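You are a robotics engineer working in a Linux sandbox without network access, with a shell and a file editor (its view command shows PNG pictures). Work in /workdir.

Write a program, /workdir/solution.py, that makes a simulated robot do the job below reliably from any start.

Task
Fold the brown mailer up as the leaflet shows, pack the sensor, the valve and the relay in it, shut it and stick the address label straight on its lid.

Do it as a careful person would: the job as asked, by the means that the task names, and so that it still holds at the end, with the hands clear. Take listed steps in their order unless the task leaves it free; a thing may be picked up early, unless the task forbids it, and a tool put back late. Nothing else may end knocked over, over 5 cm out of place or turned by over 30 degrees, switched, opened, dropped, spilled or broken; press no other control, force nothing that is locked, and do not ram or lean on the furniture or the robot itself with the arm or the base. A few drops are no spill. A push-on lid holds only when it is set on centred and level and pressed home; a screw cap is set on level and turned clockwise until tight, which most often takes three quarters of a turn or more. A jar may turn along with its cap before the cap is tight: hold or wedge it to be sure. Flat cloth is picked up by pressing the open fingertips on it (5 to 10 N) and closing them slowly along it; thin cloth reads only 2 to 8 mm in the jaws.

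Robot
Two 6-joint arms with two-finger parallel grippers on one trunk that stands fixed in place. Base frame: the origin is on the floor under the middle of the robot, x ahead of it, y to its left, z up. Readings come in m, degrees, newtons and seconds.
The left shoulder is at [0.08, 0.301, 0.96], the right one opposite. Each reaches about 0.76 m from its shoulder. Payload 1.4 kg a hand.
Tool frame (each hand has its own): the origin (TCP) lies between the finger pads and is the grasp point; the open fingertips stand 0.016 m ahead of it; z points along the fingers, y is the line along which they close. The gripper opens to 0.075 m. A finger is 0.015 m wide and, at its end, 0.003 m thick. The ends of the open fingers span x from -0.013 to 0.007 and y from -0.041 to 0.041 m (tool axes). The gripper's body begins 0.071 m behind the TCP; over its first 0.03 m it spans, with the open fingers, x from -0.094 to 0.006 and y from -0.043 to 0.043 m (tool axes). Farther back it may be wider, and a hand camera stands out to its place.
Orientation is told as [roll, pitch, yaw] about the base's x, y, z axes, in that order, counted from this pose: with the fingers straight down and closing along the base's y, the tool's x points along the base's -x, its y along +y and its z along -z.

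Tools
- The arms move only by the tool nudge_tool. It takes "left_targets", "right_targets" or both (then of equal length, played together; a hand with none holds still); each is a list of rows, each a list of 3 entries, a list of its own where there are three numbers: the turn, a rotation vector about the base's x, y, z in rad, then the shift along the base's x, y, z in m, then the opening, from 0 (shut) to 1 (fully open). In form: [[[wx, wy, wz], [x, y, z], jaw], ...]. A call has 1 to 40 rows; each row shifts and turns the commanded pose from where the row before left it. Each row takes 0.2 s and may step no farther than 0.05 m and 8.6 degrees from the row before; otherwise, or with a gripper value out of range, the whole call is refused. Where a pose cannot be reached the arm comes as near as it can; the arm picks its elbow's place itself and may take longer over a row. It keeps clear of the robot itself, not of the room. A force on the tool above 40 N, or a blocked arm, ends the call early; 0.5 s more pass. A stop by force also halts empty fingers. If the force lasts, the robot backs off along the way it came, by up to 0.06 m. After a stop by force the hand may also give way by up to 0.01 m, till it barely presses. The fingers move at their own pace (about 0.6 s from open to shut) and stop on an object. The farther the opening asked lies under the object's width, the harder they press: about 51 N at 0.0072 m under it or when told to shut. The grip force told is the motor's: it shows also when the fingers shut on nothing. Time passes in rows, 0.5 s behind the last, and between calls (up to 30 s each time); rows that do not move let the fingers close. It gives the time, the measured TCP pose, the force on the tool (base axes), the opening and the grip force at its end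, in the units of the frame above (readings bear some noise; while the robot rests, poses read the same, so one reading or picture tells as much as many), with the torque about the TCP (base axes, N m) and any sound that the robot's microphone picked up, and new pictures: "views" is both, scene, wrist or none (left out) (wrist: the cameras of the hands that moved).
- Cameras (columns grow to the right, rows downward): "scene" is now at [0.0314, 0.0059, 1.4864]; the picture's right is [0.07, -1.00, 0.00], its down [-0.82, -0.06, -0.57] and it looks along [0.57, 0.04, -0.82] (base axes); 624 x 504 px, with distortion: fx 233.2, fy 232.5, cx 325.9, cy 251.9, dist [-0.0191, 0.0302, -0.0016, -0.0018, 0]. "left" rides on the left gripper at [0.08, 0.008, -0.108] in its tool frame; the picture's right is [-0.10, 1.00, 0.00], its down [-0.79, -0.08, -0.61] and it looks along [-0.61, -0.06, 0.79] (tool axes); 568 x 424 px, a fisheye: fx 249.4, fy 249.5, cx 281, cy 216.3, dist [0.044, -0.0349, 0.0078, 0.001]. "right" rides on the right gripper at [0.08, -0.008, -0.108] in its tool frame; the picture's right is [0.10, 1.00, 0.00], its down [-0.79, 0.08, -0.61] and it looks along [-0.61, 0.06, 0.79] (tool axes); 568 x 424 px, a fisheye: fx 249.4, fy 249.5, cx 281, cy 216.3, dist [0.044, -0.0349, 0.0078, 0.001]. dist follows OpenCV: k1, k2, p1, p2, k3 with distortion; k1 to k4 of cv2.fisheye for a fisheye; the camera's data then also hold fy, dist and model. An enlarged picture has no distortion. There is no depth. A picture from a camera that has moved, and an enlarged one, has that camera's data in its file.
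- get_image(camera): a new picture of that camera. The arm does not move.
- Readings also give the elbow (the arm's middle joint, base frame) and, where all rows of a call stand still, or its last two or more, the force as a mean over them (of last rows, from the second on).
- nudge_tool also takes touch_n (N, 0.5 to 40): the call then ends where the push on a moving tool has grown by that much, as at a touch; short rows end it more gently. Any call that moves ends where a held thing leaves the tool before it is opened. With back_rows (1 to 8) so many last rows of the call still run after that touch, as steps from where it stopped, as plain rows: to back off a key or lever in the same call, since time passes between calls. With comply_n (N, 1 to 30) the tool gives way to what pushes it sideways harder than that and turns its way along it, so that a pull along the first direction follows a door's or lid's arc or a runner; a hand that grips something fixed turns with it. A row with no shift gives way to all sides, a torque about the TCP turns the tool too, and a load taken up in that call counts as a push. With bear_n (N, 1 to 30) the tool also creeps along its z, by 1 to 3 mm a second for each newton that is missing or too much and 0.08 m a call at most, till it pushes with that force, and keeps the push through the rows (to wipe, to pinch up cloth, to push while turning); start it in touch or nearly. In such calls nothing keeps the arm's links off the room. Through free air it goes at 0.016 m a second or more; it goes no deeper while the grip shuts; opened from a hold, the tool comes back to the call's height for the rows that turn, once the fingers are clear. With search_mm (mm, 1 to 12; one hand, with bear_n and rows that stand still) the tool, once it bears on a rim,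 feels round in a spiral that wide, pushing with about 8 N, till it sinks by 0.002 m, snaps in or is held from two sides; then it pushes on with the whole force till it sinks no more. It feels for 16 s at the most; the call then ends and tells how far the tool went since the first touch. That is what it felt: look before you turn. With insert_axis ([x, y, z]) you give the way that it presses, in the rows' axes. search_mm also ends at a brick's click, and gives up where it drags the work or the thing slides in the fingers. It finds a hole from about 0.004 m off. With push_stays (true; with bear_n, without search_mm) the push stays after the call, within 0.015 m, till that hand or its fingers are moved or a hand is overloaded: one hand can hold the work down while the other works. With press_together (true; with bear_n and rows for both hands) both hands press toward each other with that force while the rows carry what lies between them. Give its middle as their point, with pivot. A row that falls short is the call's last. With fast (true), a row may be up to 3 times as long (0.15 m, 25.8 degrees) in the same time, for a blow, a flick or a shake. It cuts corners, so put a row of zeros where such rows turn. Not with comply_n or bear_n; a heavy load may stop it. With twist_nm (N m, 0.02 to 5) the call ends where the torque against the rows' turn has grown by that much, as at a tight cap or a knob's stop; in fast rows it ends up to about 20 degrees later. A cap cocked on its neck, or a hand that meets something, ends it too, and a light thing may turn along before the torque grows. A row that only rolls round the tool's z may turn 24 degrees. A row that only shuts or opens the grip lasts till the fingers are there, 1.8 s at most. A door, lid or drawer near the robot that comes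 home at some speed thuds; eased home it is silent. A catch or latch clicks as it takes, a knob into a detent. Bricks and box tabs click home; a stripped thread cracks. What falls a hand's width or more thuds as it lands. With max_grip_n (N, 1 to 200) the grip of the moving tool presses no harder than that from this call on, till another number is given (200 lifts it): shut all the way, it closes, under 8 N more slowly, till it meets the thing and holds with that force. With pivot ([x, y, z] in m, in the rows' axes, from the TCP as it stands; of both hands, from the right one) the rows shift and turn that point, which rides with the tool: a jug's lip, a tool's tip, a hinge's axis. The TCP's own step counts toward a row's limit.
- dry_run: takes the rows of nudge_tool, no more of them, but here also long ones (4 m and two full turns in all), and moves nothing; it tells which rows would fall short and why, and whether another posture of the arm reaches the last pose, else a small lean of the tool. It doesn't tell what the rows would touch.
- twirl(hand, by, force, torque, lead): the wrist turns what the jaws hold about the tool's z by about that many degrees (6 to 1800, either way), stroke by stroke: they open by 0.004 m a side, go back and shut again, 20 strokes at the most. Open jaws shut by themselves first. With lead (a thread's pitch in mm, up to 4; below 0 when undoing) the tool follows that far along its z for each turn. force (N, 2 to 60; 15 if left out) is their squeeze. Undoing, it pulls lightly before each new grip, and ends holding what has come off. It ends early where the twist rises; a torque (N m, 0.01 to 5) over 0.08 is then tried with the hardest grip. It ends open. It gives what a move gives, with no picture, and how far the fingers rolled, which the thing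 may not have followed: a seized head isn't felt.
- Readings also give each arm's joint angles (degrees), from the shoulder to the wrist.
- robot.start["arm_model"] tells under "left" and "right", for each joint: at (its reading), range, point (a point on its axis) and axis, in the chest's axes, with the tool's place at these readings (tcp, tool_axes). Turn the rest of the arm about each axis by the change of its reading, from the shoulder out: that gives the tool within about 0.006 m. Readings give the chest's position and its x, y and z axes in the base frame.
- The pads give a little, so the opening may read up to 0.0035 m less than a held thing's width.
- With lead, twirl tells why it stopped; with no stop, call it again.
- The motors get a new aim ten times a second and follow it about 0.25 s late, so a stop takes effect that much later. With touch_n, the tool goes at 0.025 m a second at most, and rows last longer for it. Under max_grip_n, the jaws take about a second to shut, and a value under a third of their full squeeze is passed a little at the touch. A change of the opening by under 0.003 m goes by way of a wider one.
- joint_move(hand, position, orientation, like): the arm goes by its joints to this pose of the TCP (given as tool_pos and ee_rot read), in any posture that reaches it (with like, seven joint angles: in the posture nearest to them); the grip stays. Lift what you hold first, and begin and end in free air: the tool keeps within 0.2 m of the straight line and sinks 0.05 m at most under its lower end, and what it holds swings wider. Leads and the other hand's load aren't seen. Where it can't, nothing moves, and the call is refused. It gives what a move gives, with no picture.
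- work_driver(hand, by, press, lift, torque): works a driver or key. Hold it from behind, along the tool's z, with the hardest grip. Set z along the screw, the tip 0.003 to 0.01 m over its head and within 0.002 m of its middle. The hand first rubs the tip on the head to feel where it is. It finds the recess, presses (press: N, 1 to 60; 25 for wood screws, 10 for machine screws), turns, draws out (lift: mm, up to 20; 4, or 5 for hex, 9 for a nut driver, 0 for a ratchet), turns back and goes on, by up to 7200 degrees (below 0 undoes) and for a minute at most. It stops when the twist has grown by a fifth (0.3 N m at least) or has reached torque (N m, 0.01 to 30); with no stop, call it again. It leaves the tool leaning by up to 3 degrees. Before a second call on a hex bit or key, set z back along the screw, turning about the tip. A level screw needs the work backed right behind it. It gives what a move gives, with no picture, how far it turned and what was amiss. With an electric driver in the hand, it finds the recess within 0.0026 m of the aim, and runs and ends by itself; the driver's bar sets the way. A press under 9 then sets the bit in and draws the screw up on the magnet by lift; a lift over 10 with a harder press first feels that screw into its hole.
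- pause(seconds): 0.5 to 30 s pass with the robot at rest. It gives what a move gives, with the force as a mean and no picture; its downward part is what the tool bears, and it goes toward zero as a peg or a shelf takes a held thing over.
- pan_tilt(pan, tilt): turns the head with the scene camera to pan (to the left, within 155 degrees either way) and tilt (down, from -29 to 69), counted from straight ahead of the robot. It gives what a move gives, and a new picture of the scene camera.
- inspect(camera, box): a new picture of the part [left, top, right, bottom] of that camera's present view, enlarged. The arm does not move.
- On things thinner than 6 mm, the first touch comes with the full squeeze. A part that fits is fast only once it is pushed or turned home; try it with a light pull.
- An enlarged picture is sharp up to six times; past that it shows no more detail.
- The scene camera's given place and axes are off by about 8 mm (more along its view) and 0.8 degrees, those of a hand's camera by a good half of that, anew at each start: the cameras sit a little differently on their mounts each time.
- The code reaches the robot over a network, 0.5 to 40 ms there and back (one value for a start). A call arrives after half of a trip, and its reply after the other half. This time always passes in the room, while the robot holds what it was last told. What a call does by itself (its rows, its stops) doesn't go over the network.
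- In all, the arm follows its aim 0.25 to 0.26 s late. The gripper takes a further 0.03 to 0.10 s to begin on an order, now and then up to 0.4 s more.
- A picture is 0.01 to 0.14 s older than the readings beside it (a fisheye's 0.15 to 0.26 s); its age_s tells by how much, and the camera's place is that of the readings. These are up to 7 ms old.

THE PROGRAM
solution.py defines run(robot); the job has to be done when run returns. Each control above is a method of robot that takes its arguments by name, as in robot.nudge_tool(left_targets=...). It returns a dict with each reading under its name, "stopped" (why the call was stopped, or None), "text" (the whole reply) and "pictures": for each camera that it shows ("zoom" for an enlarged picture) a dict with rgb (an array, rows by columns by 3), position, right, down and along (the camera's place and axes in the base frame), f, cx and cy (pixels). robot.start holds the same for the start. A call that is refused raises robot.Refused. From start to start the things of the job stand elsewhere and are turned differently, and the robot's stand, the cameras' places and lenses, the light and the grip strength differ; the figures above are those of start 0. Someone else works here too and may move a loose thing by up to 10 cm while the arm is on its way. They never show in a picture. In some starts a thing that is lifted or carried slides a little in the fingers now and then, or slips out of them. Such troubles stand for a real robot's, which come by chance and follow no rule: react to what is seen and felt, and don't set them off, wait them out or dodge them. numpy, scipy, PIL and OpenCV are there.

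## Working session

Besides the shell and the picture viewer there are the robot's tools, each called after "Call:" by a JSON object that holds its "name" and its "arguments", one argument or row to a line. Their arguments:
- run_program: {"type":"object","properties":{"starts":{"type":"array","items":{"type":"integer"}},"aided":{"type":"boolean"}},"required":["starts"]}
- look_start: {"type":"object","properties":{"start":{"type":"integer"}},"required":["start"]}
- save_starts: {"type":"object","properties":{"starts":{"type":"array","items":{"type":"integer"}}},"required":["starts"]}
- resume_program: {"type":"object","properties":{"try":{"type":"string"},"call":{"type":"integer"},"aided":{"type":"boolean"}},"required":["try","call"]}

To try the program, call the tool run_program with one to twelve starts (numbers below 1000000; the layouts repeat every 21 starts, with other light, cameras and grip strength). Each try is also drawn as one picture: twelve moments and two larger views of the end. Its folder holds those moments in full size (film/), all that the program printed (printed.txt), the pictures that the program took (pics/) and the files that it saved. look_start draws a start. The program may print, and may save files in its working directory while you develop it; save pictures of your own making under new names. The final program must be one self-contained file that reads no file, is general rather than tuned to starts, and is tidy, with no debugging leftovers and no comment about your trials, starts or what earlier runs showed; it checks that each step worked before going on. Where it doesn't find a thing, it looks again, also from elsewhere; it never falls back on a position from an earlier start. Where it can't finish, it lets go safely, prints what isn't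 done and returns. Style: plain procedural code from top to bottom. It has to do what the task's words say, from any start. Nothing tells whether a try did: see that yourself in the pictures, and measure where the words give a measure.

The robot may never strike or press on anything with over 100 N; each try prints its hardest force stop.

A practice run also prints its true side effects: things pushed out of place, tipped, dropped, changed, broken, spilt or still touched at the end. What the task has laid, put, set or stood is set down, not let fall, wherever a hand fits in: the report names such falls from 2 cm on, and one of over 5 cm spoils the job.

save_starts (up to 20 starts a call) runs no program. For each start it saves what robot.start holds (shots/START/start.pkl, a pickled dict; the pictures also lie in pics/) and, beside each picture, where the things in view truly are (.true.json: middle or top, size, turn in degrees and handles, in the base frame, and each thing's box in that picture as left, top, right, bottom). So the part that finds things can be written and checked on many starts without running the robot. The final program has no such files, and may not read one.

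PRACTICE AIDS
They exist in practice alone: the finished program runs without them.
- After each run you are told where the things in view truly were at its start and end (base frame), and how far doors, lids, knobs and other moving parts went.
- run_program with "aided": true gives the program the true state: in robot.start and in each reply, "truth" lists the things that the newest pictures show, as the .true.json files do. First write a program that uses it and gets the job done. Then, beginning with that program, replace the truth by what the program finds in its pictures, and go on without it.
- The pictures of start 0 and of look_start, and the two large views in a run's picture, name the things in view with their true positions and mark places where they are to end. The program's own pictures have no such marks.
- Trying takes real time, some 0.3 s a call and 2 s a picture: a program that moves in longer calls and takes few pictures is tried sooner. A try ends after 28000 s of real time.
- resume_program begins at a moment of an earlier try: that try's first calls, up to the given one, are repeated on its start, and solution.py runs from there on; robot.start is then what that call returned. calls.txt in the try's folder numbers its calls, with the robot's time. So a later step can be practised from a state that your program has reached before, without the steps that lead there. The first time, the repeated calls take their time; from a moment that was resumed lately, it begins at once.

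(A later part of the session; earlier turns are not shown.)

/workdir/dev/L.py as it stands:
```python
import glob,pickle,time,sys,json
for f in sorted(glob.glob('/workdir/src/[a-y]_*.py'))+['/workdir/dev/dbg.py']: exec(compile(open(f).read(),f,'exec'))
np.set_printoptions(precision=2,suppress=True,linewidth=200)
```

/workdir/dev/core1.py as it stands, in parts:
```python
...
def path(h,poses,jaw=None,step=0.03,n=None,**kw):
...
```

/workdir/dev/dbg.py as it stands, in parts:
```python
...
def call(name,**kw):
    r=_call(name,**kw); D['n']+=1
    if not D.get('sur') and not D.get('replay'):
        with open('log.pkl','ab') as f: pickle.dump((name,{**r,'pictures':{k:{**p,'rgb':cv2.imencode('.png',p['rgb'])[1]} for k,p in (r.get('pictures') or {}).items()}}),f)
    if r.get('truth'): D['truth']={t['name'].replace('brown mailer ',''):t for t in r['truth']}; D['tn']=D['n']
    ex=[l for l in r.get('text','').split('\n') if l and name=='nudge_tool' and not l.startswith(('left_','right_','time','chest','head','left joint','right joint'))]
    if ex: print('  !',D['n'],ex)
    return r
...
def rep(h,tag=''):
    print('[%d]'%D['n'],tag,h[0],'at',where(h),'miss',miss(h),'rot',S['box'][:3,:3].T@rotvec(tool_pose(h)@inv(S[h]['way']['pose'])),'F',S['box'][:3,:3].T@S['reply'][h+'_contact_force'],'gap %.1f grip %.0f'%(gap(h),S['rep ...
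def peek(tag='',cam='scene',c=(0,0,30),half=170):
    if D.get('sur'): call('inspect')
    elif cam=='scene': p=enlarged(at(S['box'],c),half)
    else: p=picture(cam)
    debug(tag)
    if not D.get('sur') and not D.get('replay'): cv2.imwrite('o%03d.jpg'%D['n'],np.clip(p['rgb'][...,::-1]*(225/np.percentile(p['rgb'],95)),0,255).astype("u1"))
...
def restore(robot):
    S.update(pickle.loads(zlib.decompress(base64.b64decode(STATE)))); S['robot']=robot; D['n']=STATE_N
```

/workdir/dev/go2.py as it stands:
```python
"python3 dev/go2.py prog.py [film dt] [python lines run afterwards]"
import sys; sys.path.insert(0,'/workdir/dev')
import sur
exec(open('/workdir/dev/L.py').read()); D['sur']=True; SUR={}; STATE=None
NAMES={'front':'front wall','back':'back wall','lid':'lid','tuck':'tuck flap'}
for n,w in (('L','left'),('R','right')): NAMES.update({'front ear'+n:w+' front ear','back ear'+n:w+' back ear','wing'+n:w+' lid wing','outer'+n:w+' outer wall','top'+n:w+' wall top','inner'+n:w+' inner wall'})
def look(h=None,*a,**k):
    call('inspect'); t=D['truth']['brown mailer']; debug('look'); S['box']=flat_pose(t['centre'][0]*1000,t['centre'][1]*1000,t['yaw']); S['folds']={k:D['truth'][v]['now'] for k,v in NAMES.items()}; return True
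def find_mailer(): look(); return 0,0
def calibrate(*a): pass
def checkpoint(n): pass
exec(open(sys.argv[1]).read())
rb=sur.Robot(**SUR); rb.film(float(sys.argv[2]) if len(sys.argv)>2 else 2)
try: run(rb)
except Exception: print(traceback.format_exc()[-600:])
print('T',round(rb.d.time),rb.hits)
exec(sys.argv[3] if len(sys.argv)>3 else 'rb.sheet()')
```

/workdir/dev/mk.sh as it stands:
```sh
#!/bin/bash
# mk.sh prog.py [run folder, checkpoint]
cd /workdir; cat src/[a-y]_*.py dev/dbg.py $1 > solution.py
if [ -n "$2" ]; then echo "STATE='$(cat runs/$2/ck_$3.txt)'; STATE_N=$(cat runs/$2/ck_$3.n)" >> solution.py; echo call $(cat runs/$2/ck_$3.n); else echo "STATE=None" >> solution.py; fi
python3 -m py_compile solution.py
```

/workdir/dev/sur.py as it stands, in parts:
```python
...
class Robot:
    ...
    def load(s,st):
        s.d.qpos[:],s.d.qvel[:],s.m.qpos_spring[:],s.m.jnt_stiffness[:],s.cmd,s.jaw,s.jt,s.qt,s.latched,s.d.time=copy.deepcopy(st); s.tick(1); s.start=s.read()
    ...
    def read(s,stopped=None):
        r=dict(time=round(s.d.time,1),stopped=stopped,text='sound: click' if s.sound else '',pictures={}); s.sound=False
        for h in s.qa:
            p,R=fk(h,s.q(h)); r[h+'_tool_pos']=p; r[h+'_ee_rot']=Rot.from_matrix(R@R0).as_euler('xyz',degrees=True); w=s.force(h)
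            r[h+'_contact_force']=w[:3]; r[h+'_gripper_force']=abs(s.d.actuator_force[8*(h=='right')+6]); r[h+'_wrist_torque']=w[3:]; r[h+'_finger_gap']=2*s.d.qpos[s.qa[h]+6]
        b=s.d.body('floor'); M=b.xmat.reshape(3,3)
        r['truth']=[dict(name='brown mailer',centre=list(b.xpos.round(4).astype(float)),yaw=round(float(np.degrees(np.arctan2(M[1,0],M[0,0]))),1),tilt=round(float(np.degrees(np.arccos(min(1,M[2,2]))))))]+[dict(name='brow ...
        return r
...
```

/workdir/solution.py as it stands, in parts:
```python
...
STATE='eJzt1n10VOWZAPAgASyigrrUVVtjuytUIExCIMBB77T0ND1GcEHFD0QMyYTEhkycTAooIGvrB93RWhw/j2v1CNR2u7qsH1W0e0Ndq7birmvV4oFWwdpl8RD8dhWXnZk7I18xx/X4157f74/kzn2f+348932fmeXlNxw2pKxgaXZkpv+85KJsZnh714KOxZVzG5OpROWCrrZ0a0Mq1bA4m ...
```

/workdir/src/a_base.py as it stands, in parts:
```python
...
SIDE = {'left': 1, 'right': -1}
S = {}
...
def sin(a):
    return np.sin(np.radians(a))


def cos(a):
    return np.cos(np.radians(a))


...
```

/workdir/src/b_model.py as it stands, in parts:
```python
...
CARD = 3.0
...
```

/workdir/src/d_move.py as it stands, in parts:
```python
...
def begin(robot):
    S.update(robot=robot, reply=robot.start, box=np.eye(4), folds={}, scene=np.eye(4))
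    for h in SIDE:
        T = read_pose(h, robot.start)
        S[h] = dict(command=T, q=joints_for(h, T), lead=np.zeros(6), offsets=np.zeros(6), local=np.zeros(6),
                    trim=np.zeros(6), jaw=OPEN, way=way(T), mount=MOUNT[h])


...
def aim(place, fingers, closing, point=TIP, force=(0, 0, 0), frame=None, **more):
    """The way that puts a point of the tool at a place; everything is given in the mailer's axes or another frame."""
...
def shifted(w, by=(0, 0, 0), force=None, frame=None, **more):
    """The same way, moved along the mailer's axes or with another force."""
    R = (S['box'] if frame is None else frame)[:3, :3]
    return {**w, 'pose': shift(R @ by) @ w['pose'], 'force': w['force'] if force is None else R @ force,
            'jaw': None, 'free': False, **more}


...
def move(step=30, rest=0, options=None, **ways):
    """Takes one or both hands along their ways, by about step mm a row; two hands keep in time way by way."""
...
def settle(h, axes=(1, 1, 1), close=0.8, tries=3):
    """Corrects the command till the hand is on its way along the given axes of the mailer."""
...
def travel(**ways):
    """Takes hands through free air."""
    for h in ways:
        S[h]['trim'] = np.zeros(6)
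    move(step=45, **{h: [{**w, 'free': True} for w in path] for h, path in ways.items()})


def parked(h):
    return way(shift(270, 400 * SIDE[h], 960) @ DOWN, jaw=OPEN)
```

```bash
cd /workdir && python3 - <<'E'
import json
t=json.load(open('shots/1/pics/000_scene.true.json')) if __import__('os').path.exists('shots/1/pics/000_scene.true.json') else None
import glob; print(glob.glob('shots/1/pics/*'))
print(json.dumps(t)[:2500])
E
cat > dev/e13.py <<'E'
SUR=dict(pose=(0.411,0.009,-79),k=0.0012)
def other(h): return 'left' if h=='right' else 'right'
def crease(h,hinge,out,length,sign,hold,tilt=0,stiff=1.0,radial=7):
    """returns the ways of the finger that folds"""
    hinge=np.array([*hinge,CARD/2]); out=np.array(out,float); jaw=24
    def finger(a,r,drop=0,push=0,turning=0,side=0,lean=10,**k):
        u,n=out*cos(a)+Z*sin(a),Z*cos(a)-out*sin(a)
        f=-out*sin(lean)-Z*cos(lean)+side*tilt*X
        return aim(hinge+r*u-CARD/2*n-drop*Z,f,sign*out,[0,sign*jaw/2,16],turning*n-push*u,**k)
    def holder(w): 
        f=S['box'][:3,:3].T@w['force']; return shifted(hold,force=[-0.6*f[0],-0.6*f[1],-13])
    return finger,holder
def lift(h,finger,holder,hold,length,stiff,radial=7):
    g=other(h); start=finger(0,length+9)
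    travel(**{h:[shifted(start,70*Z,jaw=24),shifted(start,25*Z)],g:[shifted(hold,[-30*SIDE[g],0,100],jaw=0),shifted(hold,20*Z)]})
    look(h); start=finger(0,length+9)
    move(step=6,**{h:[shifted(start,8*Z)],g:[shifted(hold,8*Z)]}); settle(h); settle(g); rep(h,'hover'); rep(g,'hover')
    W=[start,shifted(start,force=-2*Z),finger(0,length,0,2,-2),finger(0,length,0,radial,-1.5)]
    move(step=4,**{h:W,g:[hold]+[holder(w) for w in W[1:]]}); rep(h,'in'); rep(g)
    W=[finger(a,length,0,radial,stiff*(0.44*a+7)/46) for a in (3,10,20,30,42)]
    move(step=5,**{h:W,g:[holder(w) for w in W]}); rep(h,'up'); peek('up',c=(0,-20,20))
    W=[finger(42,length),finger(25,length+3),finger(10,length+8),finger(3,length+8)]
    move(step=8,**{h:W,g:[holder(w) for w in W]}); rep(h,'free')
def run(robot):
    if STATE: restore(robot)
    else: begin(robot); travel(**{h:[parked(h)] for h in SIDE}); calibrate(*find_mailer()); checkpoint('cal')
    def z(t): peek(t,c=(0,-20,20),half=170)
    for h,hinge,out,L,sign,hold,stiff,name in (
        ('left',(-35,-59),-Y,65,-1,aim([30,32,3],[-sin(42),-0.2,-cos(42)],-Y),3,'front'),):
        g=other(h); finger,holder=crease(h,hinge,out,L,sign,hold,tilt=0.45)
        def go(W,step=8): move(step=step,**{h:W,g:[holder(w) for w in W]})
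        lift(h,finger,holder,hold,L,stiff); z('rest')
        def arc(a,F=1,**k):
            t=np.clip((a-50)/40,0,1); return finger(a,L-13*t,8*(1-t),F*3*(1-t),F*stiff*(0.44*a+7)/46,side=np.clip((a-20)/50,0,1),**k)
        go([finger(13,L+2,8),arc(14)]+[arc(a) for a in range(20,91,10)]); rep(h,90); z(90); rep(g)
        go([arc(a,0) for a in range(80,29,-10)],12); z('free')
        call('pause',seconds=20); z('20s')
        go([arc(a) for a in range(40,91,10)]); rep(h,90); z(90)
        call('pause',seconds=20); z('held 20s')
        go([arc(a,0) for a in range(80,29,-10)],12); z('free')
        go([arc(a) for a in range(40,121,10)]); rep(h,120); z(120)
        for top in (150,175):
            go([arc(a) for a in range(top-25,top+1,5)]); rep(h,top); z(top)
            if top>170:
                go([arc(178,2.2)]); rep(h,top); z('hard')
            go([arc(a,0) for a in range(top-10,59,-10)],12); z('free')
            if top<170: go([arc(a) for a in range(70,141,10)])
        call('pause',seconds=30); z('30s')
        go([arc(a) for a in range(70,176,10)]+[arc(178,2.2)]); call('pause',seconds=30); z('held')
        go([arc(a,0) for a in range(165,59,-10)],12); z('free')
        call('pause',seconds=30); z('30s')
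        move(**{h:[shifted(S[h]['way'],[0,0,80])],g:[hold,shifted(hold,[30,0,100])]}); travel(**{h:[parked(h)] for h in SIDE})
    S['folds']['front']=80; look(moved=20,unsure={'front':20,'front earL':20,'front earR':20}); checkpoint('front')
E
python3 dev/go2.py dev/e13.py 2.5 "rb.sheet(views=((90,10),),n=12,W=300,H=250,sc=650)" | cut -c1-170
```

```text
['shots/1/pics/000_scene.png', 'shots/1/pics/000_left.json', 'shots/1/pics/000_left.png', 'shots/1/pics/000_scene.json', 'shots/1/pics/000_scene.true.json', 'shots/1/pics/000_right.true.json', 'shots/1/pics/000_right.png', 'shots/1/pics/000_left.true.json', 'shots/1/pics/000_right.json']
{"time_s": 0.0, "things": [{"name": "brown mailer", "centre": [0.411, 0.009, 0.741], "size": [0.186, 0.118, 0.003], "yaw": -79.0, "tilt": 0, "foot_top_z": [0.74, 0.743], "box": [296, 283, 363, 327]}, {"name": "sensor", "centre": [0.532, 0.277, 0.748], "size": [0.064, 0.042, 0.017], "yaw": 169.0, "tilt": 0, "foot_top_z": [0.74, 0.757], "box": [241, 257, 258, 275]}, {"name": "brown mailer inside", "top": [0.415, 0.01, 0.743], "size": [0.142, 0.091], "yaw": -79.0}, {"name": "valve", "centre": [0.412, 0.402, 0.749], "size": [0.084, 0.027, 0.018], "yaw": -170.0, "tilt": 0, "foot_top_z": [0.74, 0.758], "box": [192, 285, 207, 312]}, {"name": "relay", "centre": [0.496, 0.401, 0.75], "size": [0.042, 0.028, 0.021], "yaw": -95.0, "tilt": 0, "foot_top_z": [0.74, 0.761], "box": [205, 269, 216, 280]}, {"name": "address label", "centre": [0.513, -0.358, 0.815], "size": [0.06, 0.09, 0.0], "yaw": -112.0, "tilt": 0, "foot_top_z": [0.814, 0.816], "box": [438, 253, 464, 282]}, {"name": "brown mailer left inner wall", "centre": [0.375, 0.203, 0.741], "handles": [[0.37, 0.227, 0.741]], "moves": "turns", "axis": [0.98, 0.18, 0.0], "pivot": [0.38, 0.171, 0.741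], "now": 0.0, "shut_open": [90.0, 0.0], "box": [251, 294, 274, 331]}, {"name": "brown mailer left wall top", "centre": [0.381, 0.168, 0.741], "moves": "turns", "axis": [0.98, 0.18, 0.0], "pivot": [0.382, 0.165, 0.741], "now": 0.0, "shut_open": [90.0, 0.0], "box": [274, 294, 277, 330]}, {"name": "brown mailer left outer wall", "centre": [0.388, 0.133, 0.741], "moves": "turns", "axis": [0.98, 0.18, 0.0], "pivot": [0.394, 0.101, 0.741], "now": -0.0, "shut_open": [90.0, 0.0], "box": [275, 290, 299, 330]}, {"name": "brown mailer left front ear", "centre": [0.301, 0.107, 0.741], "handles": [[0.301, 0.128, 0.741]], "moves": "turns", "axis": [0.98, 0.18, 0.0], "pivot": [0.304, 0.081, 0.741], "now": -0.0, "shut_open": [90.0, 0.0], "box": [282, 327, 303, 350]}, {"name": "brown mailer left back ear", "centre": [0.478, 0.14, 0.741], "handles": [[0.47, 0.159, 0.741]], "moves": "turns", "axis": [0.98, 0.18, 0.0], "pivot": [0.485, 0.114, 0.741], "now": 0.0, "shut_open": [90.0, 0.0], "box": [279, 274, 297, 292]}, {"name": "label feeder", "centre": [0.548, -0.372, 0.777], "size": [0.12, 0.118, 0.075], "yaw": -112.0, "tilt": 0, "foot_top_z": [0.74, 0.815], "box": [424, 239, 475, 289]}, {"name": "brown mailer left lid wing", "centre": [0.57, 0.147, 0.741], "handles": [[0.577, 0.172, 0.741]], "moves": "turns", "axis": [0.98, 0.18, 0.0], "pivot
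[2] look |  box[411.   9. 742.] y-79 t0
[4] look |  box[0. 0. 2.] y-0 t0
[5] hover l at [ -35.1  -133.01    8.04] miss [-0.1  -0.01  0.04] rot [0.02 0.02 0.03] F [0.43 1.12 4.47] gap 24.0 grip 0
[5] hover r at [29.74 31.71 10.9 ] miss [-0.26 -0.29 -0.1 ] rot [-0.05  0.01  0.02] F [0.75 0.99 3.35] gap -2.4 grip 33
[6] in l at [ -36.44 -123.07    0.5 ] miss [-1.44  0.93  0.5 ] rot [-0.02  0.31 -0.07] F [-2.41 -9.4   6.6 ] gap 24.4 grip 3
[6]  r at [29.31 31.25  6.91] miss [-0.69 -0.75  3.91] rot [-0.32  0.09 -0.23] F [ 0.95  4.85 17.9 ] gap -2.4 grip 33
[7] up l at [ -37.1  -106.61   42.98] miss [-2.1   1.69 -0.9 ] rot [ 0.2   0.42 -0.13] F [-0.64 -7.04 -1.62] gap 24.3 grip 2
[8] up | front=40 box[-0.  1.  1.] y-1 t0
[9] free l at [ -35.77 -132.67    4.8 ] miss [-0.77 -0.7   0.98] rot [-0.09  0.19 -0.01] F [0.37 0.89 5.07] gap 24.0 grip 0
[10] rest | front=7 box[-1.  1.  1.] y-1 t0
[11] 90 l at [-32.37 -60.64  54.26] miss [ 2.63 -0.14  0.76] rot [ 0.05 -0.51 -0.29] F [-3.14 -7.15  5.37] gap 24.2 grip 1
[12] 90 | front=88 box[-1.  1.  1.] y-1 t0
[12]  r at [27.78 30.04  6.95] miss [-2.22 -1.96  3.95] rot [-0.68  0.6  -0.34] F [ 0.92  2.17 17.75] gap -2.4 grip 33
[14] free | front=38 box[-1.  1.  1.] y-1 t0
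[16] 20s | front=38 box[-1.  1.  1.] y-1 t0
[17] 90 l at [-34.45 -61.01  53.46] miss [ 0.55 -0.51 -0.04] rot [-0.05 -0.09 -0.18] F [-3.4  -7.16  5.43] gap 24.2 grip 1
[18] 90 | front=87 box[-1.  1.  1.] y-1 t0
[20] held 20s | front=87 box[-1.  2.  1.] y-1 t0
[22] free | front=38 box[-1.  2.  1.] y-1 t0
[23] 120 l at [-33.91 -35.37  48.43] miss [ 1.09 -1.07  1.15] rot [-0.23 -0.24 -0.01] F [-3.41 -7.92  7.97] gap 24.2 grip 2
[24] 120 | front=117 box[-1.  2.  1.] y-1 t0
[25] 150 l at [-33.58 -16.88  32.32] miss [ 1.42 -2.17  3.52] rot [-0.45 -0.33 -0.07] F [-4.11 -7.94 12.19] gap 24.2 grip 1
[26] 150 | front=146 lid=-1 Lfrontear=-11 Rfrontear=-11 box[-1.  2.  1.] y-1 t0
[28] free | front=74 box[-2.  2.  1.] y-1 t0
[30] 175 l at [-32.69 -11.9   27.64] miss [ 2.31 -4.58 20.12] rot [-0.98 -1.26 -1.12] F [ -9.54 -10.19  25.61] gap 24.0 grip 0
[31] 175 | front=153 back=1 lid=-2 Lfrontear=-25 Lbackear=1 Louter=1 Rfrontear=-25 Router=1 box[-1.  2.  1.] y-1 t0
[32] 175 l at [-30.41 -11.78  26.66] miss [ 4.59 -4.7  21.84] rot [-1.4  -2.14 -1.36] F [-9.62 -9.49 32.77] gap 24.0 grip 0
[33] hard | front=154 back=1 lid=-2 Lfrontear=-27 Lbackear=1 Louter=2 Rfrontear=-27 Router=1 box[-1.  3.  1.] y-1 t0
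[35] free | front=79 box[-1.  3.  1.] y-1 t0
[37] 30s | front=79 box[-1.  3.  1.] y-1 t0
[40] held | front=158 back=1 lid=-2 Lfrontear=-34 Lbackear=1 Louter=2 Rfrontear=-34 Router=1 box[-1.  4.  1.] y-1 t0
[42] free | front=81 box[-1.  4.  1.] y-1 t0
[44] 30s | front=81 box[-1.  4.  1.] y-1 t0
[47] look | front=81 box[-0.  4.  2.] y-1 t0
T 72 {'left finger / right palm': (14.2, 47), 'GUARD left palm/right palm': (15.0, 45)}
```

```bash
cd /workdir && python3 - <<'E'
s=open('dev/e13.py').read()
s=s.replace("aim([30,32,3],[-sin(42),-0.2,-cos(42)],-Y)","aim([40,38,3],[-sin(44),-0.25,-cos(44)],-Y)").replace("tilt=0.45","tilt=0.75").replace("(-35,-59)","(-30,-59)")
open('dev/e13.py','w').write(s)
E
python3 dev/go2.py dev/e13.py 2.5 "rb.sheet(views=((90,10),(0,30)),n=6,W=300,H=250,sc=650)" | cut -c1-170 | tail -22
```

```text
[14] free | front=36 box[-2.  3.  1.] y-2 t0
[16] 20s | front=36 box[-2.  3.  1.] y-2 t0
[17] 90 l at [-30.14 -59.29  54.46] miss [-0.14  1.21  0.96] rot [ 0.27 -0.02  0.05] F [-4.88 -7.63  6.97] gap 24.2 grip 1
[18] 90 | front=87 box[-2.  3.  1.] y-2 t0
[20] held 20s | front=86 box[-2.  4.  1.] y-2 t0
[22] free | front=36 box[-3.  4.  1.] y-2 t0
[23] 120 l at [-28.76 -33.47  49.46] miss [1.24 0.83 2.18] rot [ 0.11 -0.35  0.08] F [-4.45 -8.23  8.95] gap 24.2 grip 2
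[24] 120 | front=116 box[-3.  4.  1.] y-2 t0
[25] 150 l at [-27.78 -14.95  33.18] miss [ 2.22 -0.23  4.38] rot [-0.15 -0.64 -0.09] F [-5.23 -8.24 12.97] gap 24.2 grip 1
[26] 150 | front=146 lid=-1 Lfrontear=-11 Rfrontear=-11 box[-3.  4.  1.] y-2 t0
[28] free | front=73 box[-3.  4.  1.] y-2 t0
[30] 175 l at [-27.72  -5.7   16.23] miss [2.28 1.63 8.7 ] rot [ 0.   -0.9   0.07] F [-6.89 -7.11 17.65] gap 24.0 grip 0
[31] 175 | front=168 back=1 lid=-1 Lfrontear=-53 Rfrontear=-53 box[-3.  4.  1.] y-2 t0
[32] 175 l at [-27.05  -4.99  10.96] miss [2.95 2.1  6.14] rot [ 0.17 -0.97 -0.13] F [-5.56 -6.07 21.95] gap 24.0 grip 0
[33] hard | front=174 back=1 lid=-1 Lfrontear=-58 Louter=1 Rfrontear=-58 Router=1 box[-3.  4.  1.] y-2 t0
[35] free | front=81 box[-3.  4.  1.] y-2 t0
[37] 30s | front=81 box[-3.  4.  1.] y-2 t0
[40] held | front=174 back=1 lid=-1 Lfrontear=-58 Louter=1 Rfrontear=-58 Router=1 box[-3.  5.  1.] y-3 t0
[42] free | front=81 box[-3.  5.  1.] y-3 t0
[44] 30s | front=81 box[-3.  5.  1.] y-3 t0
[47] look | front=85 box[-2.  5.  2.] y-2 t0
T 74 {'LIMIT right q4': (0.0, 69)}
```

View /workdir/scratch/m.png

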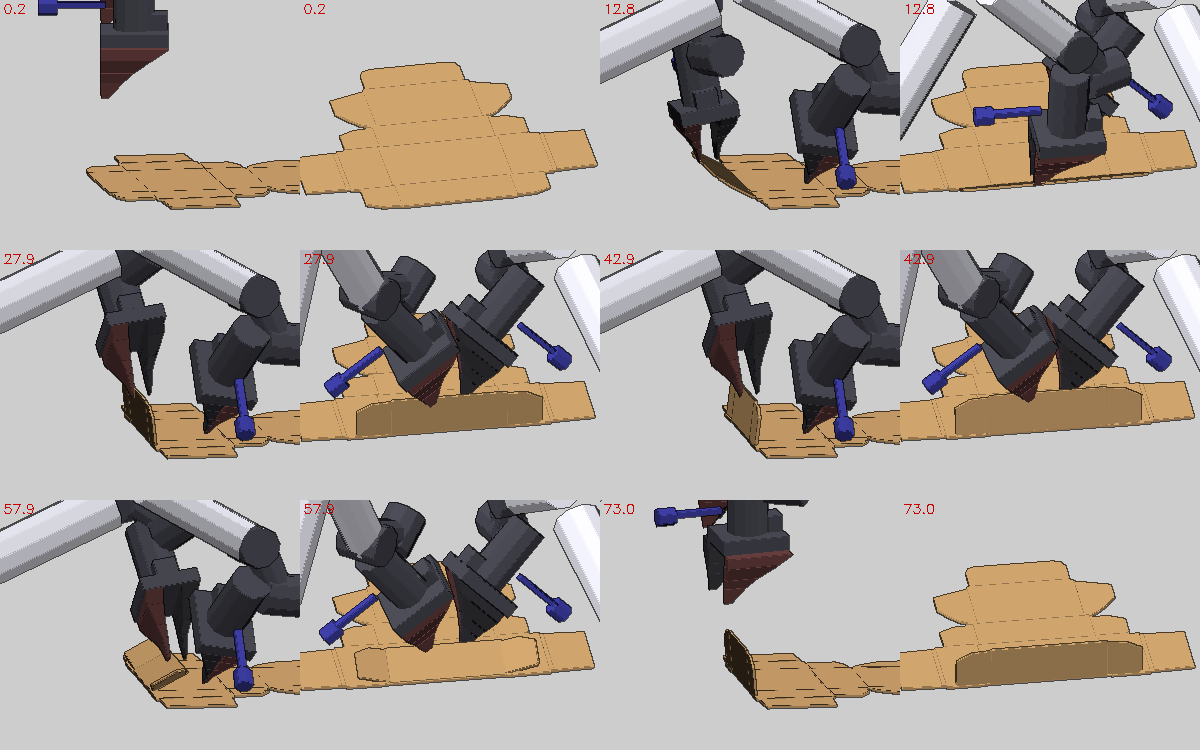

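```bash
cd /workdir && dev/mk.sh dev/e13.py 026_start1 cal
```

```text
call 29
```

Call:
{"name": "resume_program", "arguments": {
  "try": "026_start1",
  "call": 29,
  "aided": true
}}

```text
start 1: the program crashed; ended at 64 s after 11 calls; force stops 0; side effects: parcel is still touched; picture: runs/028_start1/film.png
truly, at the start (base frame, m): brown mailer middle [0.411, 0.009, 0.741], turned -79.0 degrees; sensor middle [0.532, 0.277, 0.748], turned 169.0 degrees; brown mailer inside top [0.415, 0.01, 0.743], turned -79.0 degrees; valve middle [0.412, 0.402, 0.749], turned -170.0 degrees; relay middle [0.496, 0.401, 0.75], turned -95.0 degrees; address label middle [0.513, -0.358, 0.815], turned -112.0 degrees; brown mailer left inner wall middle [0.375, 0.203, 0.741], turned to 0.0 degrees (shut 90.0, open 0.0); brown mailer left wall top middle [0.381, 0.168, 0.741], turned to 0.0 degrees (shut 90.0, open 0.0); brown mailer left outer wall middle [0.388, 0.133, 0.741], turned to -0.0 degrees (shut 90.0, open 0.0); brown mailer left front ear middle [0.301, 0.107, 0.741], turned to -0.0 degrees (shut 90.0, open 0.0); brown mailer left back ear middle [0.478, 0.14, 0.741], turned to 0.0 degrees (shut 90.0, open 0.0); label feeder middle [0.548, -0.372, 0.777], turned -112.0 degrees; brown mailer left lid wing middle [0.57, 0.147, 0.741], turned to 0.0 degrees (shut 90.0, open 0.0); brown mailer front wall middle [0.321, -0.008, 0.741], turned to 0.0 degrees (shut 90.0, open 0.0); brown mailer right inner wall middle [0.447, -0.185, 0.741], turned to 0.0 degrees (shut 90.0, open 0.0); brown mailer back wall middle [0.501, 0.026, 0.741], turned to -0.0 degrees (shut 90.0, open 0.0)
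truly, at the end (base frame, m): brown mailer middle [0.413, 0.01, 0.741], turned -80.0 degrees; sensor middle [0.532, 0.277, 0.748], turned 169.0 degrees; brown mailer inside top [0.417, 0.01, 0.743], turned -80.0 degrees; valve middle [0.412, 0.402, 0.749], turned -170.0 degrees; relay middle [0.496, 0.401, 0.75], turned -95.0 degrees; address label middle [0.513, -0.358, 0.815], turned -112.0 degrees; brown mailer front wall middle [0.323, -0.006, 0.742], turned to 0.9 degrees (shut 90.0, open 0.0); brown mailer right outer wall middle [0.434, -0.114, 0.742], turned to 0.1 degrees (shut 90.0, open 0.0); brown mailer back wall middle [0.503, 0.025, 0.742], turned to 0.0 degrees (shut 90.0, open 0.0); brown mailer left front ear middle [0.305, 0.109, 0.742], turned to -0.0 degrees (shut 90.0, open 0.0); brown mailer right back ear middle [0.522, -0.09, 0.742], turned to 0.0 degrees (shut 90.0, open 0.0); brown mailer right wall top middle [0.44, -0.15, 0.742], turned to -0.0 degrees (shut 90.0, open 0.0); brown mailer right front ear middle [0.344, -0.12, 0.742], turned to 0.0 degrees (shut 90.0, open 0.0); brown mailer left outer wall middle [0.392, 0.134, 0.742], turned to 0.2 degrees (shut 90.0, open 0.0); brown mailer right inner wall middle [0.446, -0.185, 0.742], turned to -0.0 degrees (shut 90.0, open 0.0); brown mailer left wall top middle [0.386, 0.169, 0.742], turned to -0.0 degrees (shut 90.0, open 0.0)
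truly, parts that move: brown mailer left inner wall turns from 90 (shut) to 0 (open) degrees: 0 at the start, 0 to 0 on the way, 0 at the end; brown mailer left wall top turns from 90 (shut) to 0 (open) degrees: 0 at the start, 0 to 0 on the way, -0 at the end; brown mailer left outer wall turns from 90 (shut) to 0 (open) degrees: -0 at the start, -0 to 0.2 on the way, 0.2 at the end; brown mailer left front ear turns from 90 (shut) to 0 (open) degrees: -0 at the start, -0 to -0 on the way, -0 at the end; brown mailer left back ear turns from 90 (shut) to 0 (open) degrees: 0 at the start, 0 to 0 on the way, 0 at the end; brown mailer left lid wing turns from 90 (shut) to 0 (open) degrees: 0 at the start, 0 to 0 on the way, 0 at the end; brown mailer front wall turns from 90 (shut) to 0 (open) degrees: 0 at the start, 0 to 0.9 on the way, 0.9 at the end; brown mailer right inner wall turns from 90 (shut) to 0 (open) degrees: 0 at the start, 0 to 0 on the way, -0 at the end
[32] look left [ 0.5 -1.   0.1  0.2  0.2 -0.9 -0.2 -0.1  0.1] 0.93 |  box[-8. -7.  1.] y1 t0
[38] hover l at [ -31.3 -132.9    8.6] miss [-1.3  0.1  0.6] rot [-0.1  0.3  0. ] F [ 2.7  2.2 -0.7] gap 24.3 grip 0
[38] hover r at [39.1 38.9 11.6] miss [-0.4 -0.1  0.6] rot [-0.1  0.   0.2] F [-0.5  1.1 -0.4] gap 0.2 grip 38
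[39] in l at [ -30.  -120.2    1.3] miss [-0.   3.8  1.3] rot [ 0.4 -0.3  0. ] F [-2.9 -6.3  1.7] gap 24.7 grip 2
[39]  r at [38.2 12.1  4.1] miss [ -1.3 -26.9   1.1] rot [-6.6  0.1 -0.1] F [-0.2  0.8 16.9] gap 0.2 grip 38
  ! 40 ['left hand out of reach, approached as far as the arm can: row 9 (row 9: the arm would meet the other arm; short by 0.003 m and 0.0 degrees)']
Traceback (most recent call last):
  File "solution.py", line 793, in run
    lift(h,finger,holder,hold,L,stiff); z('rest')
    ~~~~^^^^^^^^^^^^^^^^^^^^^^^^^^^^^^
  File "solution.py", line 782, in lift
    move(step=5,**{h:W,g:[holder(w) for w in W]}); rep(h,'up'); peek('up',c=(0,-20,20))
    ~~~~^^^^^^^^^^^^^^^^^^^^^^^^^^^^^^^^^^^^^^^^^
  File "solution.py", line 502, in move
    raise Failed('a move ended short: %s' % (reply['stopped'] or reply['text'].split('out of reach')[1][:160]))
<run_path>.Failed: a move ended short: , approached as far as the arm can: row 9 (row 9: the arm would meet the other arm; short by 0.003 m and 0.0 degrees)
right_tool_pos: [0.4313, -0.0393, 0.7577]
```

```bash
cd /workdir && tail -25 runs/028_start1/printed.txt | cut -c1-200; cat runs/028_start1/calls.txt | tail -5 | cut -c1-300; ls runs/028_start1 runs/028_start1/film 2>/dev/null
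```

```text
[32] look left [ 0.5 -1.   0.1  0.2  0.2 -0.9 -0.2 -0.1  0.1] 0.93 |  box[-8. -7.  1.] y1 t0
[38] hover l at [ -31.3 -132.9    8.6] miss [-1.3  0.1  0.6] rot [-0.1  0.3  0. ] F [ 2.7  2.2 -0.7] gap 24.3 grip 0
[38] hover r at [39.1 38.9 11.6] miss [-0.4 -0.1  0.6] rot [-0.1  0.   0.2] F [-0.5  1.1 -0.4] gap 0.2 grip 38
[39] in l at [ -30.  -120.2    1.3] miss [-0.   3.8  1.3] rot [ 0.4 -0.3  0. ] F [-2.9 -6.3  1.7] gap 24.7 grip 2
[39]  r at [38.2 12.1  4.1] miss [ -1.3 -26.9   1.1] rot [-6.6  0.1 -0.1] F [-0.2  0.8 16.9] gap 0.2 grip 38
  ! 40 ['left hand out of reach, approached as far as the arm can: row 9 (row 9: the arm would meet the other arm; short by 0.003 m and 0.0 degrees)']
Traceback (most recent call last):
  File "solution.py", line 793, in run
    lift(h,finger,holder,hold,L,stiff); z('rest')
    ~~~~^^^^^^^^^^^^^^^^^^^^^^^^^^^^^^
  File "solution.py", line 782, in lift
    move(step=5,**{h:W,g:[holder(w) for w in W]}); rep(h,'up'); peek('up',c=(0,-20,20))
    ~~~~^^^^^^^^^^^^^^^^^^^^^^^^^^^^^^^^^^^^^^^^^
  File "solution.py", line 502, in move
    raise Failed('a move ended short: %s' % (reply['stopped'] or reply['text'].split('out of reach')[1][:160]))
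<run_path>.Failed: a move ended short: , approached as far as the arm can: row 9 (row 9: the arm would meet the other arm; short by 0.003 m and 0.0 degrees)
right_tool_pos: [0.4313, -0.0393, 0.7577]

36 56.7 s nudge_tool
37 57.4 s nudge_tool
38 58.1 s nudge_tool
39 61.7 s nudge_tool
40 64.0 s nudge_tool
runs/028_start1:
calls.txt
film
film.png
log.pkl
o032.jpg
o032.pkl
pics
printed.txt
solution.py

runs/028_start1/film:
00_44s.png
01_44s.png
02_52s.png
03_52s.png
04_52s.png
05_57s.png
06_57s.png
07_64s.png
08_64s.png
09_64s.png
10_64s.png
11_64s.png
```

View /workdir/runs/028_start1/film.png

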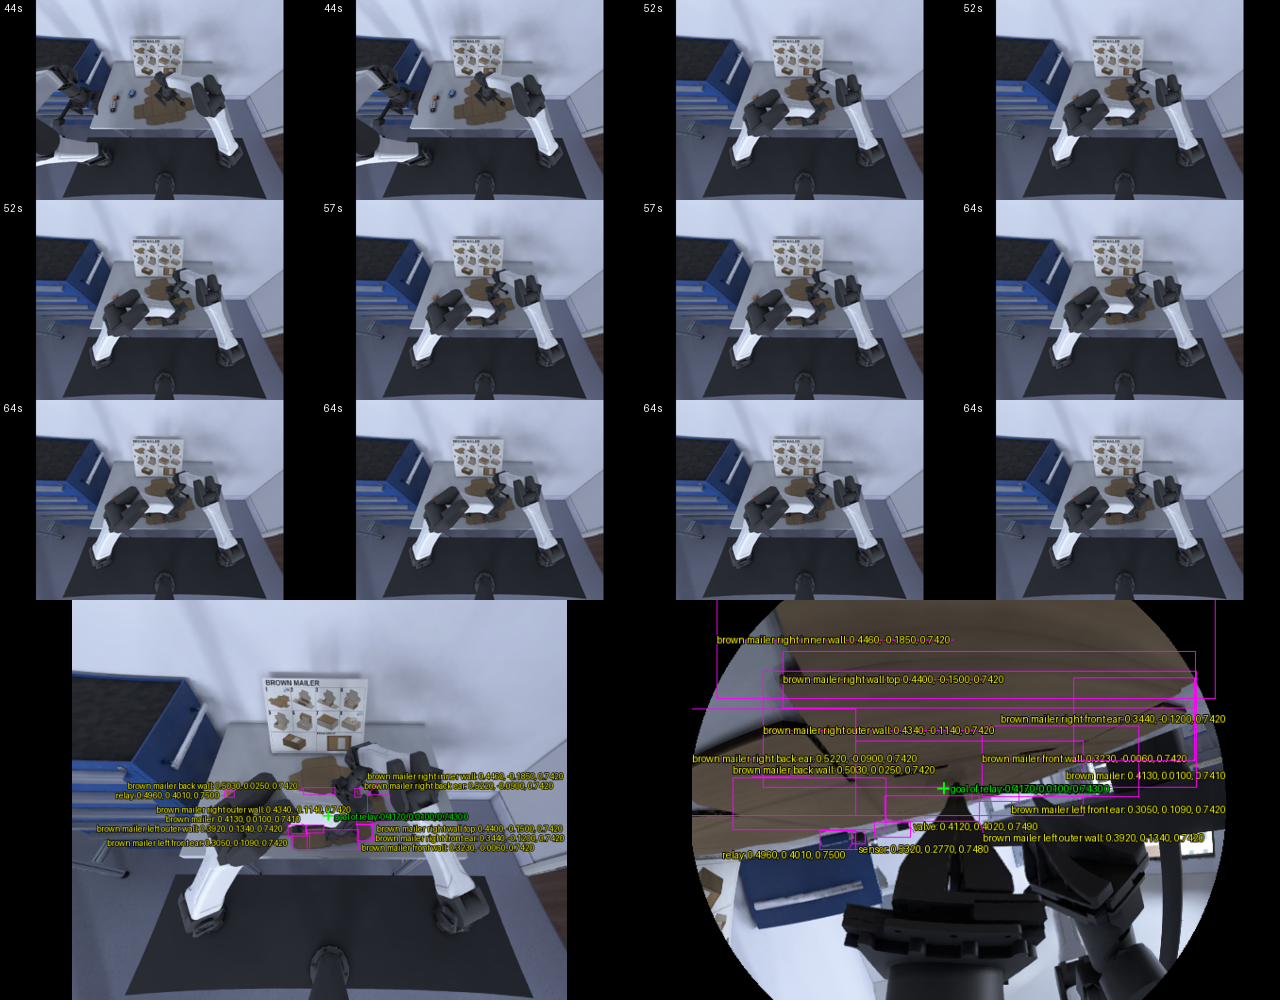

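```bash
cd /workdir && cat dev/replay.py dev/L.py; python3 - <<'E'
import pickle,numpy as np
np.set_printoptions(precision=4,suppress=True)
f=open('runs/028_start1/log.pkl','rb')
while 1:
    try: n,r=pickle.load(f)
    except EOFError: break
    if 'left_tool_pos' in r: print(n,r['time'],r['left_tool_pos'],r['left_ee_rot'],r['left_contact_force'],r['right_tool_pos'],r['right_contact_force'])
print(r['text'][:1500])
E
```

```text
"python3 dev/replay.py runfolder prog.py : feeds the logged replies to the current library"
exec(open('/workdir/dev/L.py').read()); import os
def readlog(d):
    f=open(f'/workdir/runs/{d}/log.pkl','rb'); L=[]
    while True:
        try: n,r=pickle.load(f)
        except EOFError: return L
        for p in r['pictures'].values(): p['rgb']=cv2.imdecode(p['rgb'],1)
        L.append((n,r))
class Replay:
    def __init__(s,d): s.L=readlog(d); s.i=0; s.start=pickle.load(open('/workdir/shots/%d/start.pkl'%(int(d.split('start')[1])%21),'rb'))
    def __getattr__(s,name):
        def f(**k):
            while s.L[s.i][0]!=name: s.i+=1
            s.i+=1; return s.L[s.i-1][1]
        return f
if __name__=='__main__' and len(sys.argv)>2:
    D['replay']=True; STATE=None; exec(open(sys.argv[2]).read()); rb=Replay(sys.argv[1]); os.makedirs('/workdir/scratch/rp',exist_ok=True); os.chdir('/workdir/scratch/rp'); run(rb)
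import glob,pickle,time,sys,json
for f in sorted(glob.glob('/workdir/src/[a-y]_*.py'))+['/workdir/dev/dbg.py']: exec(compile(open(f).read(),f,'exec'))
np.set_printoptions(precision=2,suppress=True,linewidth=200)
nudge_tool 52.3 [0.2838, 0.0261, 0.7776] [5.0, 2.5, -80.3] [0.8, -0.1, 0.9] [0.4562, -0.0371, 0.7759] [-0.1, 0.5, -0.7]
pause 53.3 [0.2843, 0.0254, 0.7774] [5.1, 2.2, -80.3] [0.7, -0.3, 1.0] [0.4612, -0.034, 0.7744] [-0.3, -0.9, 0.4]
nudge_tool 54.5 [0.2831, 0.0259, 0.7621] [4.9, 2.6, -80.0] [-0.8, 0.2, 1.9] [0.4621, -0.0332, 0.7655] [0.7, 0.1, 1.5]
nudge_tool 55.3 [0.2872, 0.0249, 0.7613] [5.2, 1.9, -79.2] [-0.8, 0.9, -0.3] [0.4626, -0.033, 0.7652] [0.1, 0.2, 1.7]
nudge_tool 56.0 [0.2869, 0.0229, 0.7637] [5.2, 1.9, -79.4] [0.8, 0.1, -1.3] [0.4626, -0.033, 0.7651] [1.0, -0.1, 0.4]
nudge_tool 56.7 [0.2861, 0.0248, 0.7646] [5.1, 2.2, -79.5] [0.6, -2.1, -2.1] [0.4625, -0.0329, 0.765] [0.0, -0.7, 0.9]
nudge_tool 57.4 [0.2859, 0.0249, 0.7646] [5.1, 2.3, -79.5] [1.4, -2.2, -1.5] [0.4632, -0.0354, 0.7641] [-5.3, -0.6, 1.1]
nudge_tool 58.1 [0.2858, 0.025, 0.7646] [5.1, 2.3, -79.5] [2.6, -2.3, -0.7] [0.4631, -0.0337, 0.7653] [1.0, 0.7, -0.4]
nudge_tool 61.7 [0.2982, 0.0261, 0.757] [5.5, 1.5, -79.5] [-6.7, 1.8, 1.7] [0.4382, -0.0372, 0.7578] [0.8, 0.3, 16.9]
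nudge_tool 64.0 [0.3295, 0.0241, 0.7787] [11.9, 0.2, -79.3] [0.0, 0.1, -1.0] [0.4313, -0.0393, 0.7577] [-1.4, -1.0, 16.9]
time: 64.0
left_tool_pos: [0.3295, 0.0241, 0.7787]
left_ee_rot: [11.9, 0.2, -79.3]
left_contact_force: [0.0, 0.1, -1.0]
left_wrist_torque: [0.03, 0.02, 0.04]
left_finger_gap: 0.0245
left_gripper_force: 0.0
left_joint angles: [53.2, 41.1, 0.0, 97.5, 36.3, 100.7, -26.6]
left_elbow: [0.1742, 0.1464, 1.157]
left hand out of reach, approached as far as the arm can: row 9 (row 9: the arm would meet the other arm; short by 0.003 m and 0.0 degrees)
right_tool_pos: [0.4313, -0.0393, 0.7577]
right_ee_rot: [27.9, -44.9, 90.2]
right_contact_force: [-1.4, -1.0, 16.9]
right_wrist_torque: [0.08, -0.03, 0.06]
right_finger_gap: 0.0002
right_gripper_force: 38.9
right_joint angles: [22.7, 71.4, 0.0, 51.1, 74.7, 40.9, -87.1]
right_elbow: [0.3063, -0.1934, 1.0456]
left joints allow a turn about the tool's z of: [90.0, -150.0]
right joints allow a turn about the tool's z of: [0.0, -30.0]
chest position: [-0.0004, 0.0001, 0.96]
chest axes: [[1.0, 0.0, 0.0002], [0.0, 1.0, 0.0], [-0.0002, 0.0, 1.0]]
head pan, tilt: [0.0, 58.1]
```

```bash
cd /workdir && cat > dev/e14.py <<'E'
SUR=dict(pose=(0.411,0.009,-79),k=0.0012)
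def run(robot):
    if STATE: restore(robot)
    else: begin(robot); travel(**{h:[parked(h)] for h in SIDE}); calibrate(*find_mailer()); checkpoint('cal')
    h='right'
    for name,f,c,jaw,p in (('shut vertical',-Z,-Y,0,(40,0,3)),('shut cam down',[-sin(40),0,-cos(40)],-Y,0,(40,0,7)),('open vertical',-Z,-Y,75,(40,0,3)),
                           ('shut side',[-sin(35),0,-cos(35)],-X,0,(40,0,4)),('table shut',-Z,-Y,0,(190,100,0))):
        w=aim(p,f,c)
        travel(right=[shifted(w,80*Z,jaw=jaw),shifted(w,20*Z)]); move(step=6,right=[shifted(w,6*Z)]); settle(h)
        move(step=6,right=[w,shifted(w,force=-12*Z)]); print(name); rep(h,0)
        for fy in (3,6,9,0,-6,-9,0):
            move(right=[shifted(w,force=[0,fy,-12])]); rep(h,fy)
            if abs(fy)==9: peek()
        move(step=8,right=[w,shifted(w,80*Z)]); travel(right=[parked(h)]); look(moved=20)
E
dev/mk.sh dev/e14.py 026_start1 cal; python3 dev/go2.py dev/e14.py 2.5 "pass" | cut -c1-170 | tail -3
```

```text
call 29
[74] 0 r at [190.26  99.42   0.02] miss [ 0.26 -0.58  0.02] rot [-0.11 -0.37  0.4 ] F [ 0.39  0.5  15.6 ] gap -2.4 grip 33
[77] look |  box[-0.  0.  2.] y-0 t0
T 110 {'BLOCK right': (1.3, 36)}
```

Call:
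{"name": "resume_program", "arguments": {
  "try": "026_start1",
  "call": 29,
  "aided": true
}}

```text
start 1: the program ran to its end; ended at 168 s after 89 calls; force stops 0; side effects: none; picture: runs/029_start1/film.png
truly, at the start (base frame, m): brown mailer middle [0.411, 0.009, 0.741], turned -79.0 degrees; sensor middle [0.532, 0.277, 0.748], turned 169.0 degrees; brown mailer inside top [0.415, 0.01, 0.743], turned -79.0 degrees; valve middle [0.412, 0.402, 0.749], turned -170.0 degrees; relay middle [0.496, 0.401, 0.75], turned -95.0 degrees; address label middle [0.513, -0.358, 0.815], turned -112.0 degrees; brown mailer left inner wall middle [0.375, 0.203, 0.741], turned to 0.0 degrees (shut 90.0, open 0.0); brown mailer left wall top middle [0.381, 0.168, 0.741], turned to 0.0 degrees (shut 90.0, open 0.0); brown mailer left outer wall middle [0.388, 0.133, 0.741], turned to -0.0 degrees (shut 90.0, open 0.0); brown mailer left front ear middle [0.301, 0.107, 0.741], turned to -0.0 degrees (shut 90.0, open 0.0); brown mailer left back ear middle [0.478, 0.14, 0.741], turned to 0.0 degrees (shut 90.0, open 0.0); label feeder middle [0.548, -0.372, 0.777], turned -112.0 degrees; brown mailer left lid wing middle [0.57, 0.147, 0.741], turned to 0.0 degrees (shut 90.0, open 0.0); brown mailer front wall middle [0.321, -0.008, 0.741], turned to 0.0 degrees (shut 90.0, open 0.0); brown mailer right inner wall middle [0.447, -0.185, 0.741], turned to 0.0 degrees (shut 90.0, open 0.0); brown mailer back wall middle [0.501, 0.026, 0.741], turned to -0.0 degrees (shut 90.0, open 0.0)
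truly, at the end (base frame, m): brown mailer middle [0.404, 0.019, 0.741], turned -79.0 degrees; sensor middle [0.532, 0.277, 0.748], turned 169.0 degrees; brown mailer inside top [0.408, 0.02, 0.743], turned -79.0 degrees; valve middle [0.412, 0.402, 0.749], turned -170.0 degrees; relay middle [0.496, 0.401, 0.75], turned -95.0 degrees; address label middle [0.513, -0.358, 0.815], turned -112.0 degrees; brown mailer left inner wall middle [0.365, 0.212, 0.742], turned to 0.0 degrees (shut 90.0, open 0.0); brown mailer left wall top middle [0.372, 0.178, 0.742], turned to -0.0 degrees (shut 90.0, open 0.0); label feeder middle [0.548, -0.372, 0.777], turned -112.0 degrees; brown mailer right inner wall middle [0.443, -0.174, 0.742], turned to 0.0 degrees (shut 90.0, open 0.0); brown mailer left outer wall middle [0.379, 0.143, 0.742], turned to 0.0 degrees (shut 90.0, open 0.0); brown mailer left front ear middle [0.293, 0.115, 0.742], turned to -0.0 degrees (shut 90.0, open 0.0); brown mailer right front ear middle [0.338, -0.113, 0.742], turned to 0.2 degrees (shut 90.0, open 0.0); brown mailer right wall top middle [0.436, -0.14, 0.742], turned to -0.0 degrees (shut 90.0, open 0.0); brown mailer left back ear middle [0.47, 0.151, 0.742], turned to 0.3 degrees (shut 90.0, open 0.0); brown mailer right outer wall middle [0.429, -0.104, 0.742], turned to 0.1 degrees (shut 90.0, open 0.0)
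truly, parts that move: brown mailer left inner wall turns from 90 (shut) to 0 (open) degrees: 0 at the start, 0 to 0.1 on the way, 0 at the end; brown mailer left wall top turns from 90 (shut) to 0 (open) degrees: 0 at the start, 0 to 0 on the way, -0 at the end; brown mailer left outer wall turns from 90 (shut) to 0 (open) degrees: -0 at the start, -0 to 0.2 on the way, 0 at the end; brown mailer left front ear turns from 90 (shut) to 0 (open) degrees: -0 at the start, -0 to -0 on the way, -0 at the end; brown mailer left back ear turns from 90 (shut) to 0 (open) degrees: 0 at the start, 0 to 0.3 on the way, 0.3 at the end; brown mailer left lid wing turns from 90 (shut) to 0 (open) degrees: 0 at the start, 0 to 0 on the way, 0 at the end; brown mailer front wall turns from 90 (shut) to 0 (open) degrees: 0 at the start, 0 to 0.2 on the way, 0.2 at the end; brown mailer right inner wall turns from 90 (shut) to 0 (open) degrees: 0 at the start, 0 to 0 on the way, 0 at the end
2  1. ] F [-2.4  6.  16.5] gap 74.4 grip 0
[77] -9 r at [41.9 -6.4  1.4] miss [ 1.9 -6.4 -1.6] rot [-0.9 -1.2  1. ] F [ 0.6  5.7 15.5] gap 75.0 grip 0
[78]  |  box[-9. -5.  1.] y1 t0
[79] 0 r at [41.9 -1.   2.4] miss [ 1.9 -1.  -0.6] rot [ 0.  -0.8  0.7] F [-0.7 -0.8 15.5] gap 75.1 grip 0
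[82] look None [-0.5  1.5  0.3  0.   0.   0.  -0.   0.  -0. ] 0.98 |  box[-9. -5.  1.] y1 t0
shut side
[88] 0 r at [40.8  3.2  0.7] miss [ 0.8  3.2 -3.3] rot [ 0.7 -0.6  0.1] F [ 1.  -1.4 10.9] gap 0.0 grip 44
[89] 3 r at [42.1  4.6  0.7] miss [ 2.1  4.6 -3.3] rot [ 0.9 -0.5 -0.1] F [ 1.2 -4.2 11.4] gap 0.0 grip 45
[90] 6 r at [42.6  6.   0.8] miss [ 2.6  6.  -3.2] rot [ 1.1 -0.5 -0.2] F [ 1.7 -8.9 14.4] gap 0.0 grip 44
[91] 9 r at [44.2 21.9  1.4] miss [ 4.2 21.9 -2.6] rot [ 4.4 -0.9 -0.6] F [ 5.  -5.1 16.4] gap 0.0 grip 44
[92]  |  box[-9.  6.  1.] y2 t0
[93] 0 r at [41.8 20.3  0.8] miss [ 1.8 20.3 -3.2] rot [ 4.4 -0.9 -0.2] F [ 0.7  0.1 12.5] gap 0.0 grip 45
[94] -6 r at [41.8 13.2  0.6] miss [ 1.8 13.2 -3.4] rot [ 2.9 -0.8 -0. ] F [-1.1  3.6  9.8] gap 0.0 grip 44
[95] -9 r at [ 41.1 -11.1   0.4] miss [  1.1 -11.1  -3.6] rot [-2.7 -0.2  0.4] F [ 2.1  4.5 15.1] gap 0.0 grip 45
[96]  |  box[-13. -18.   2.] y1 t0
[97] 0 r at [ 41.  -10.8   0.8] miss [  1.  -10.8  -3.2] rot [-2.7 -0.1  0.3] F [ 1.2 -2.3 13. ] gap 0.0 grip 44
[100] look None [ -5.5 -13.5   0.    0.   -0.    0.    0.    0.    0. ] 0.98 |  box[-14. -21.   1.] y1 t0
table shut
[106] 0 r at [190.   96.9  -1.2] miss [ 0.  -3.1 -1.2] rot [-0.5 -0.4  0.2] F [-1.3  1.8 17.2] gap 0.4 grip 44
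[107] 3 r at [190.7  97.9  -1.2] miss [ 0.7 -2.1 -1.2] rot [-0.3 -0.5  0.2] F [-0.4 -3.  14.8] gap 0.4 grip 44
[108] 6 r at [191.   99.1  -0.9] miss [ 1.  -0.9 -0.9] rot [-0.1 -0.5  0.2] F [-0.4 -8.8 14.6] gap 0.4 grip 45
[109] 9 r at [191.2 100.2  -0.8] miss [ 1.2  0.2 -0.8] rot [ 0.  -0.6  0.2] F [  1.  -14.3  14.8] gap 0.4 grip 44
[110]  |  box[-8. -8.  1.] y1 t0
[111] 0 r at [190.4  97.1  -1.3] miss [ 0.4 -2.9 -1.3] rot [-0.7 -0.6  0.3] F [-0.4 -4.6 15.2] gap 0.4 grip 45
[112] -6 r at [189.6  93.7  -1.7] miss [-0.4 -6.3 -1.7] rot [-1.4 -0.8  0.3] F [-0.4  4.1 16.7] gap 0.4 grip 45
[113] -9 r at [190.1  90.6  -2.9] miss [ 0.1 -9.4 -2.9] rot [-1.9 -0.9  0.4] F [-0.8  7.9 16.8] gap 0.4 grip 45
[114]  |  box[-8. -8.  1.] y1 t0
[115] 0 r at [189.6  96.7  -1.4] miss [-0.4 -3.3 -1.4] rot [-0.6 -0.6  0.3] F [-0.9  1.9 15.8] gap 0.4 grip 45
[118] look None [-0.  -0.1  0.   0.   0.   0.  -0.  -0.   0. ] 0.99 |  box[-8. -8.  1.] y1 t0
```

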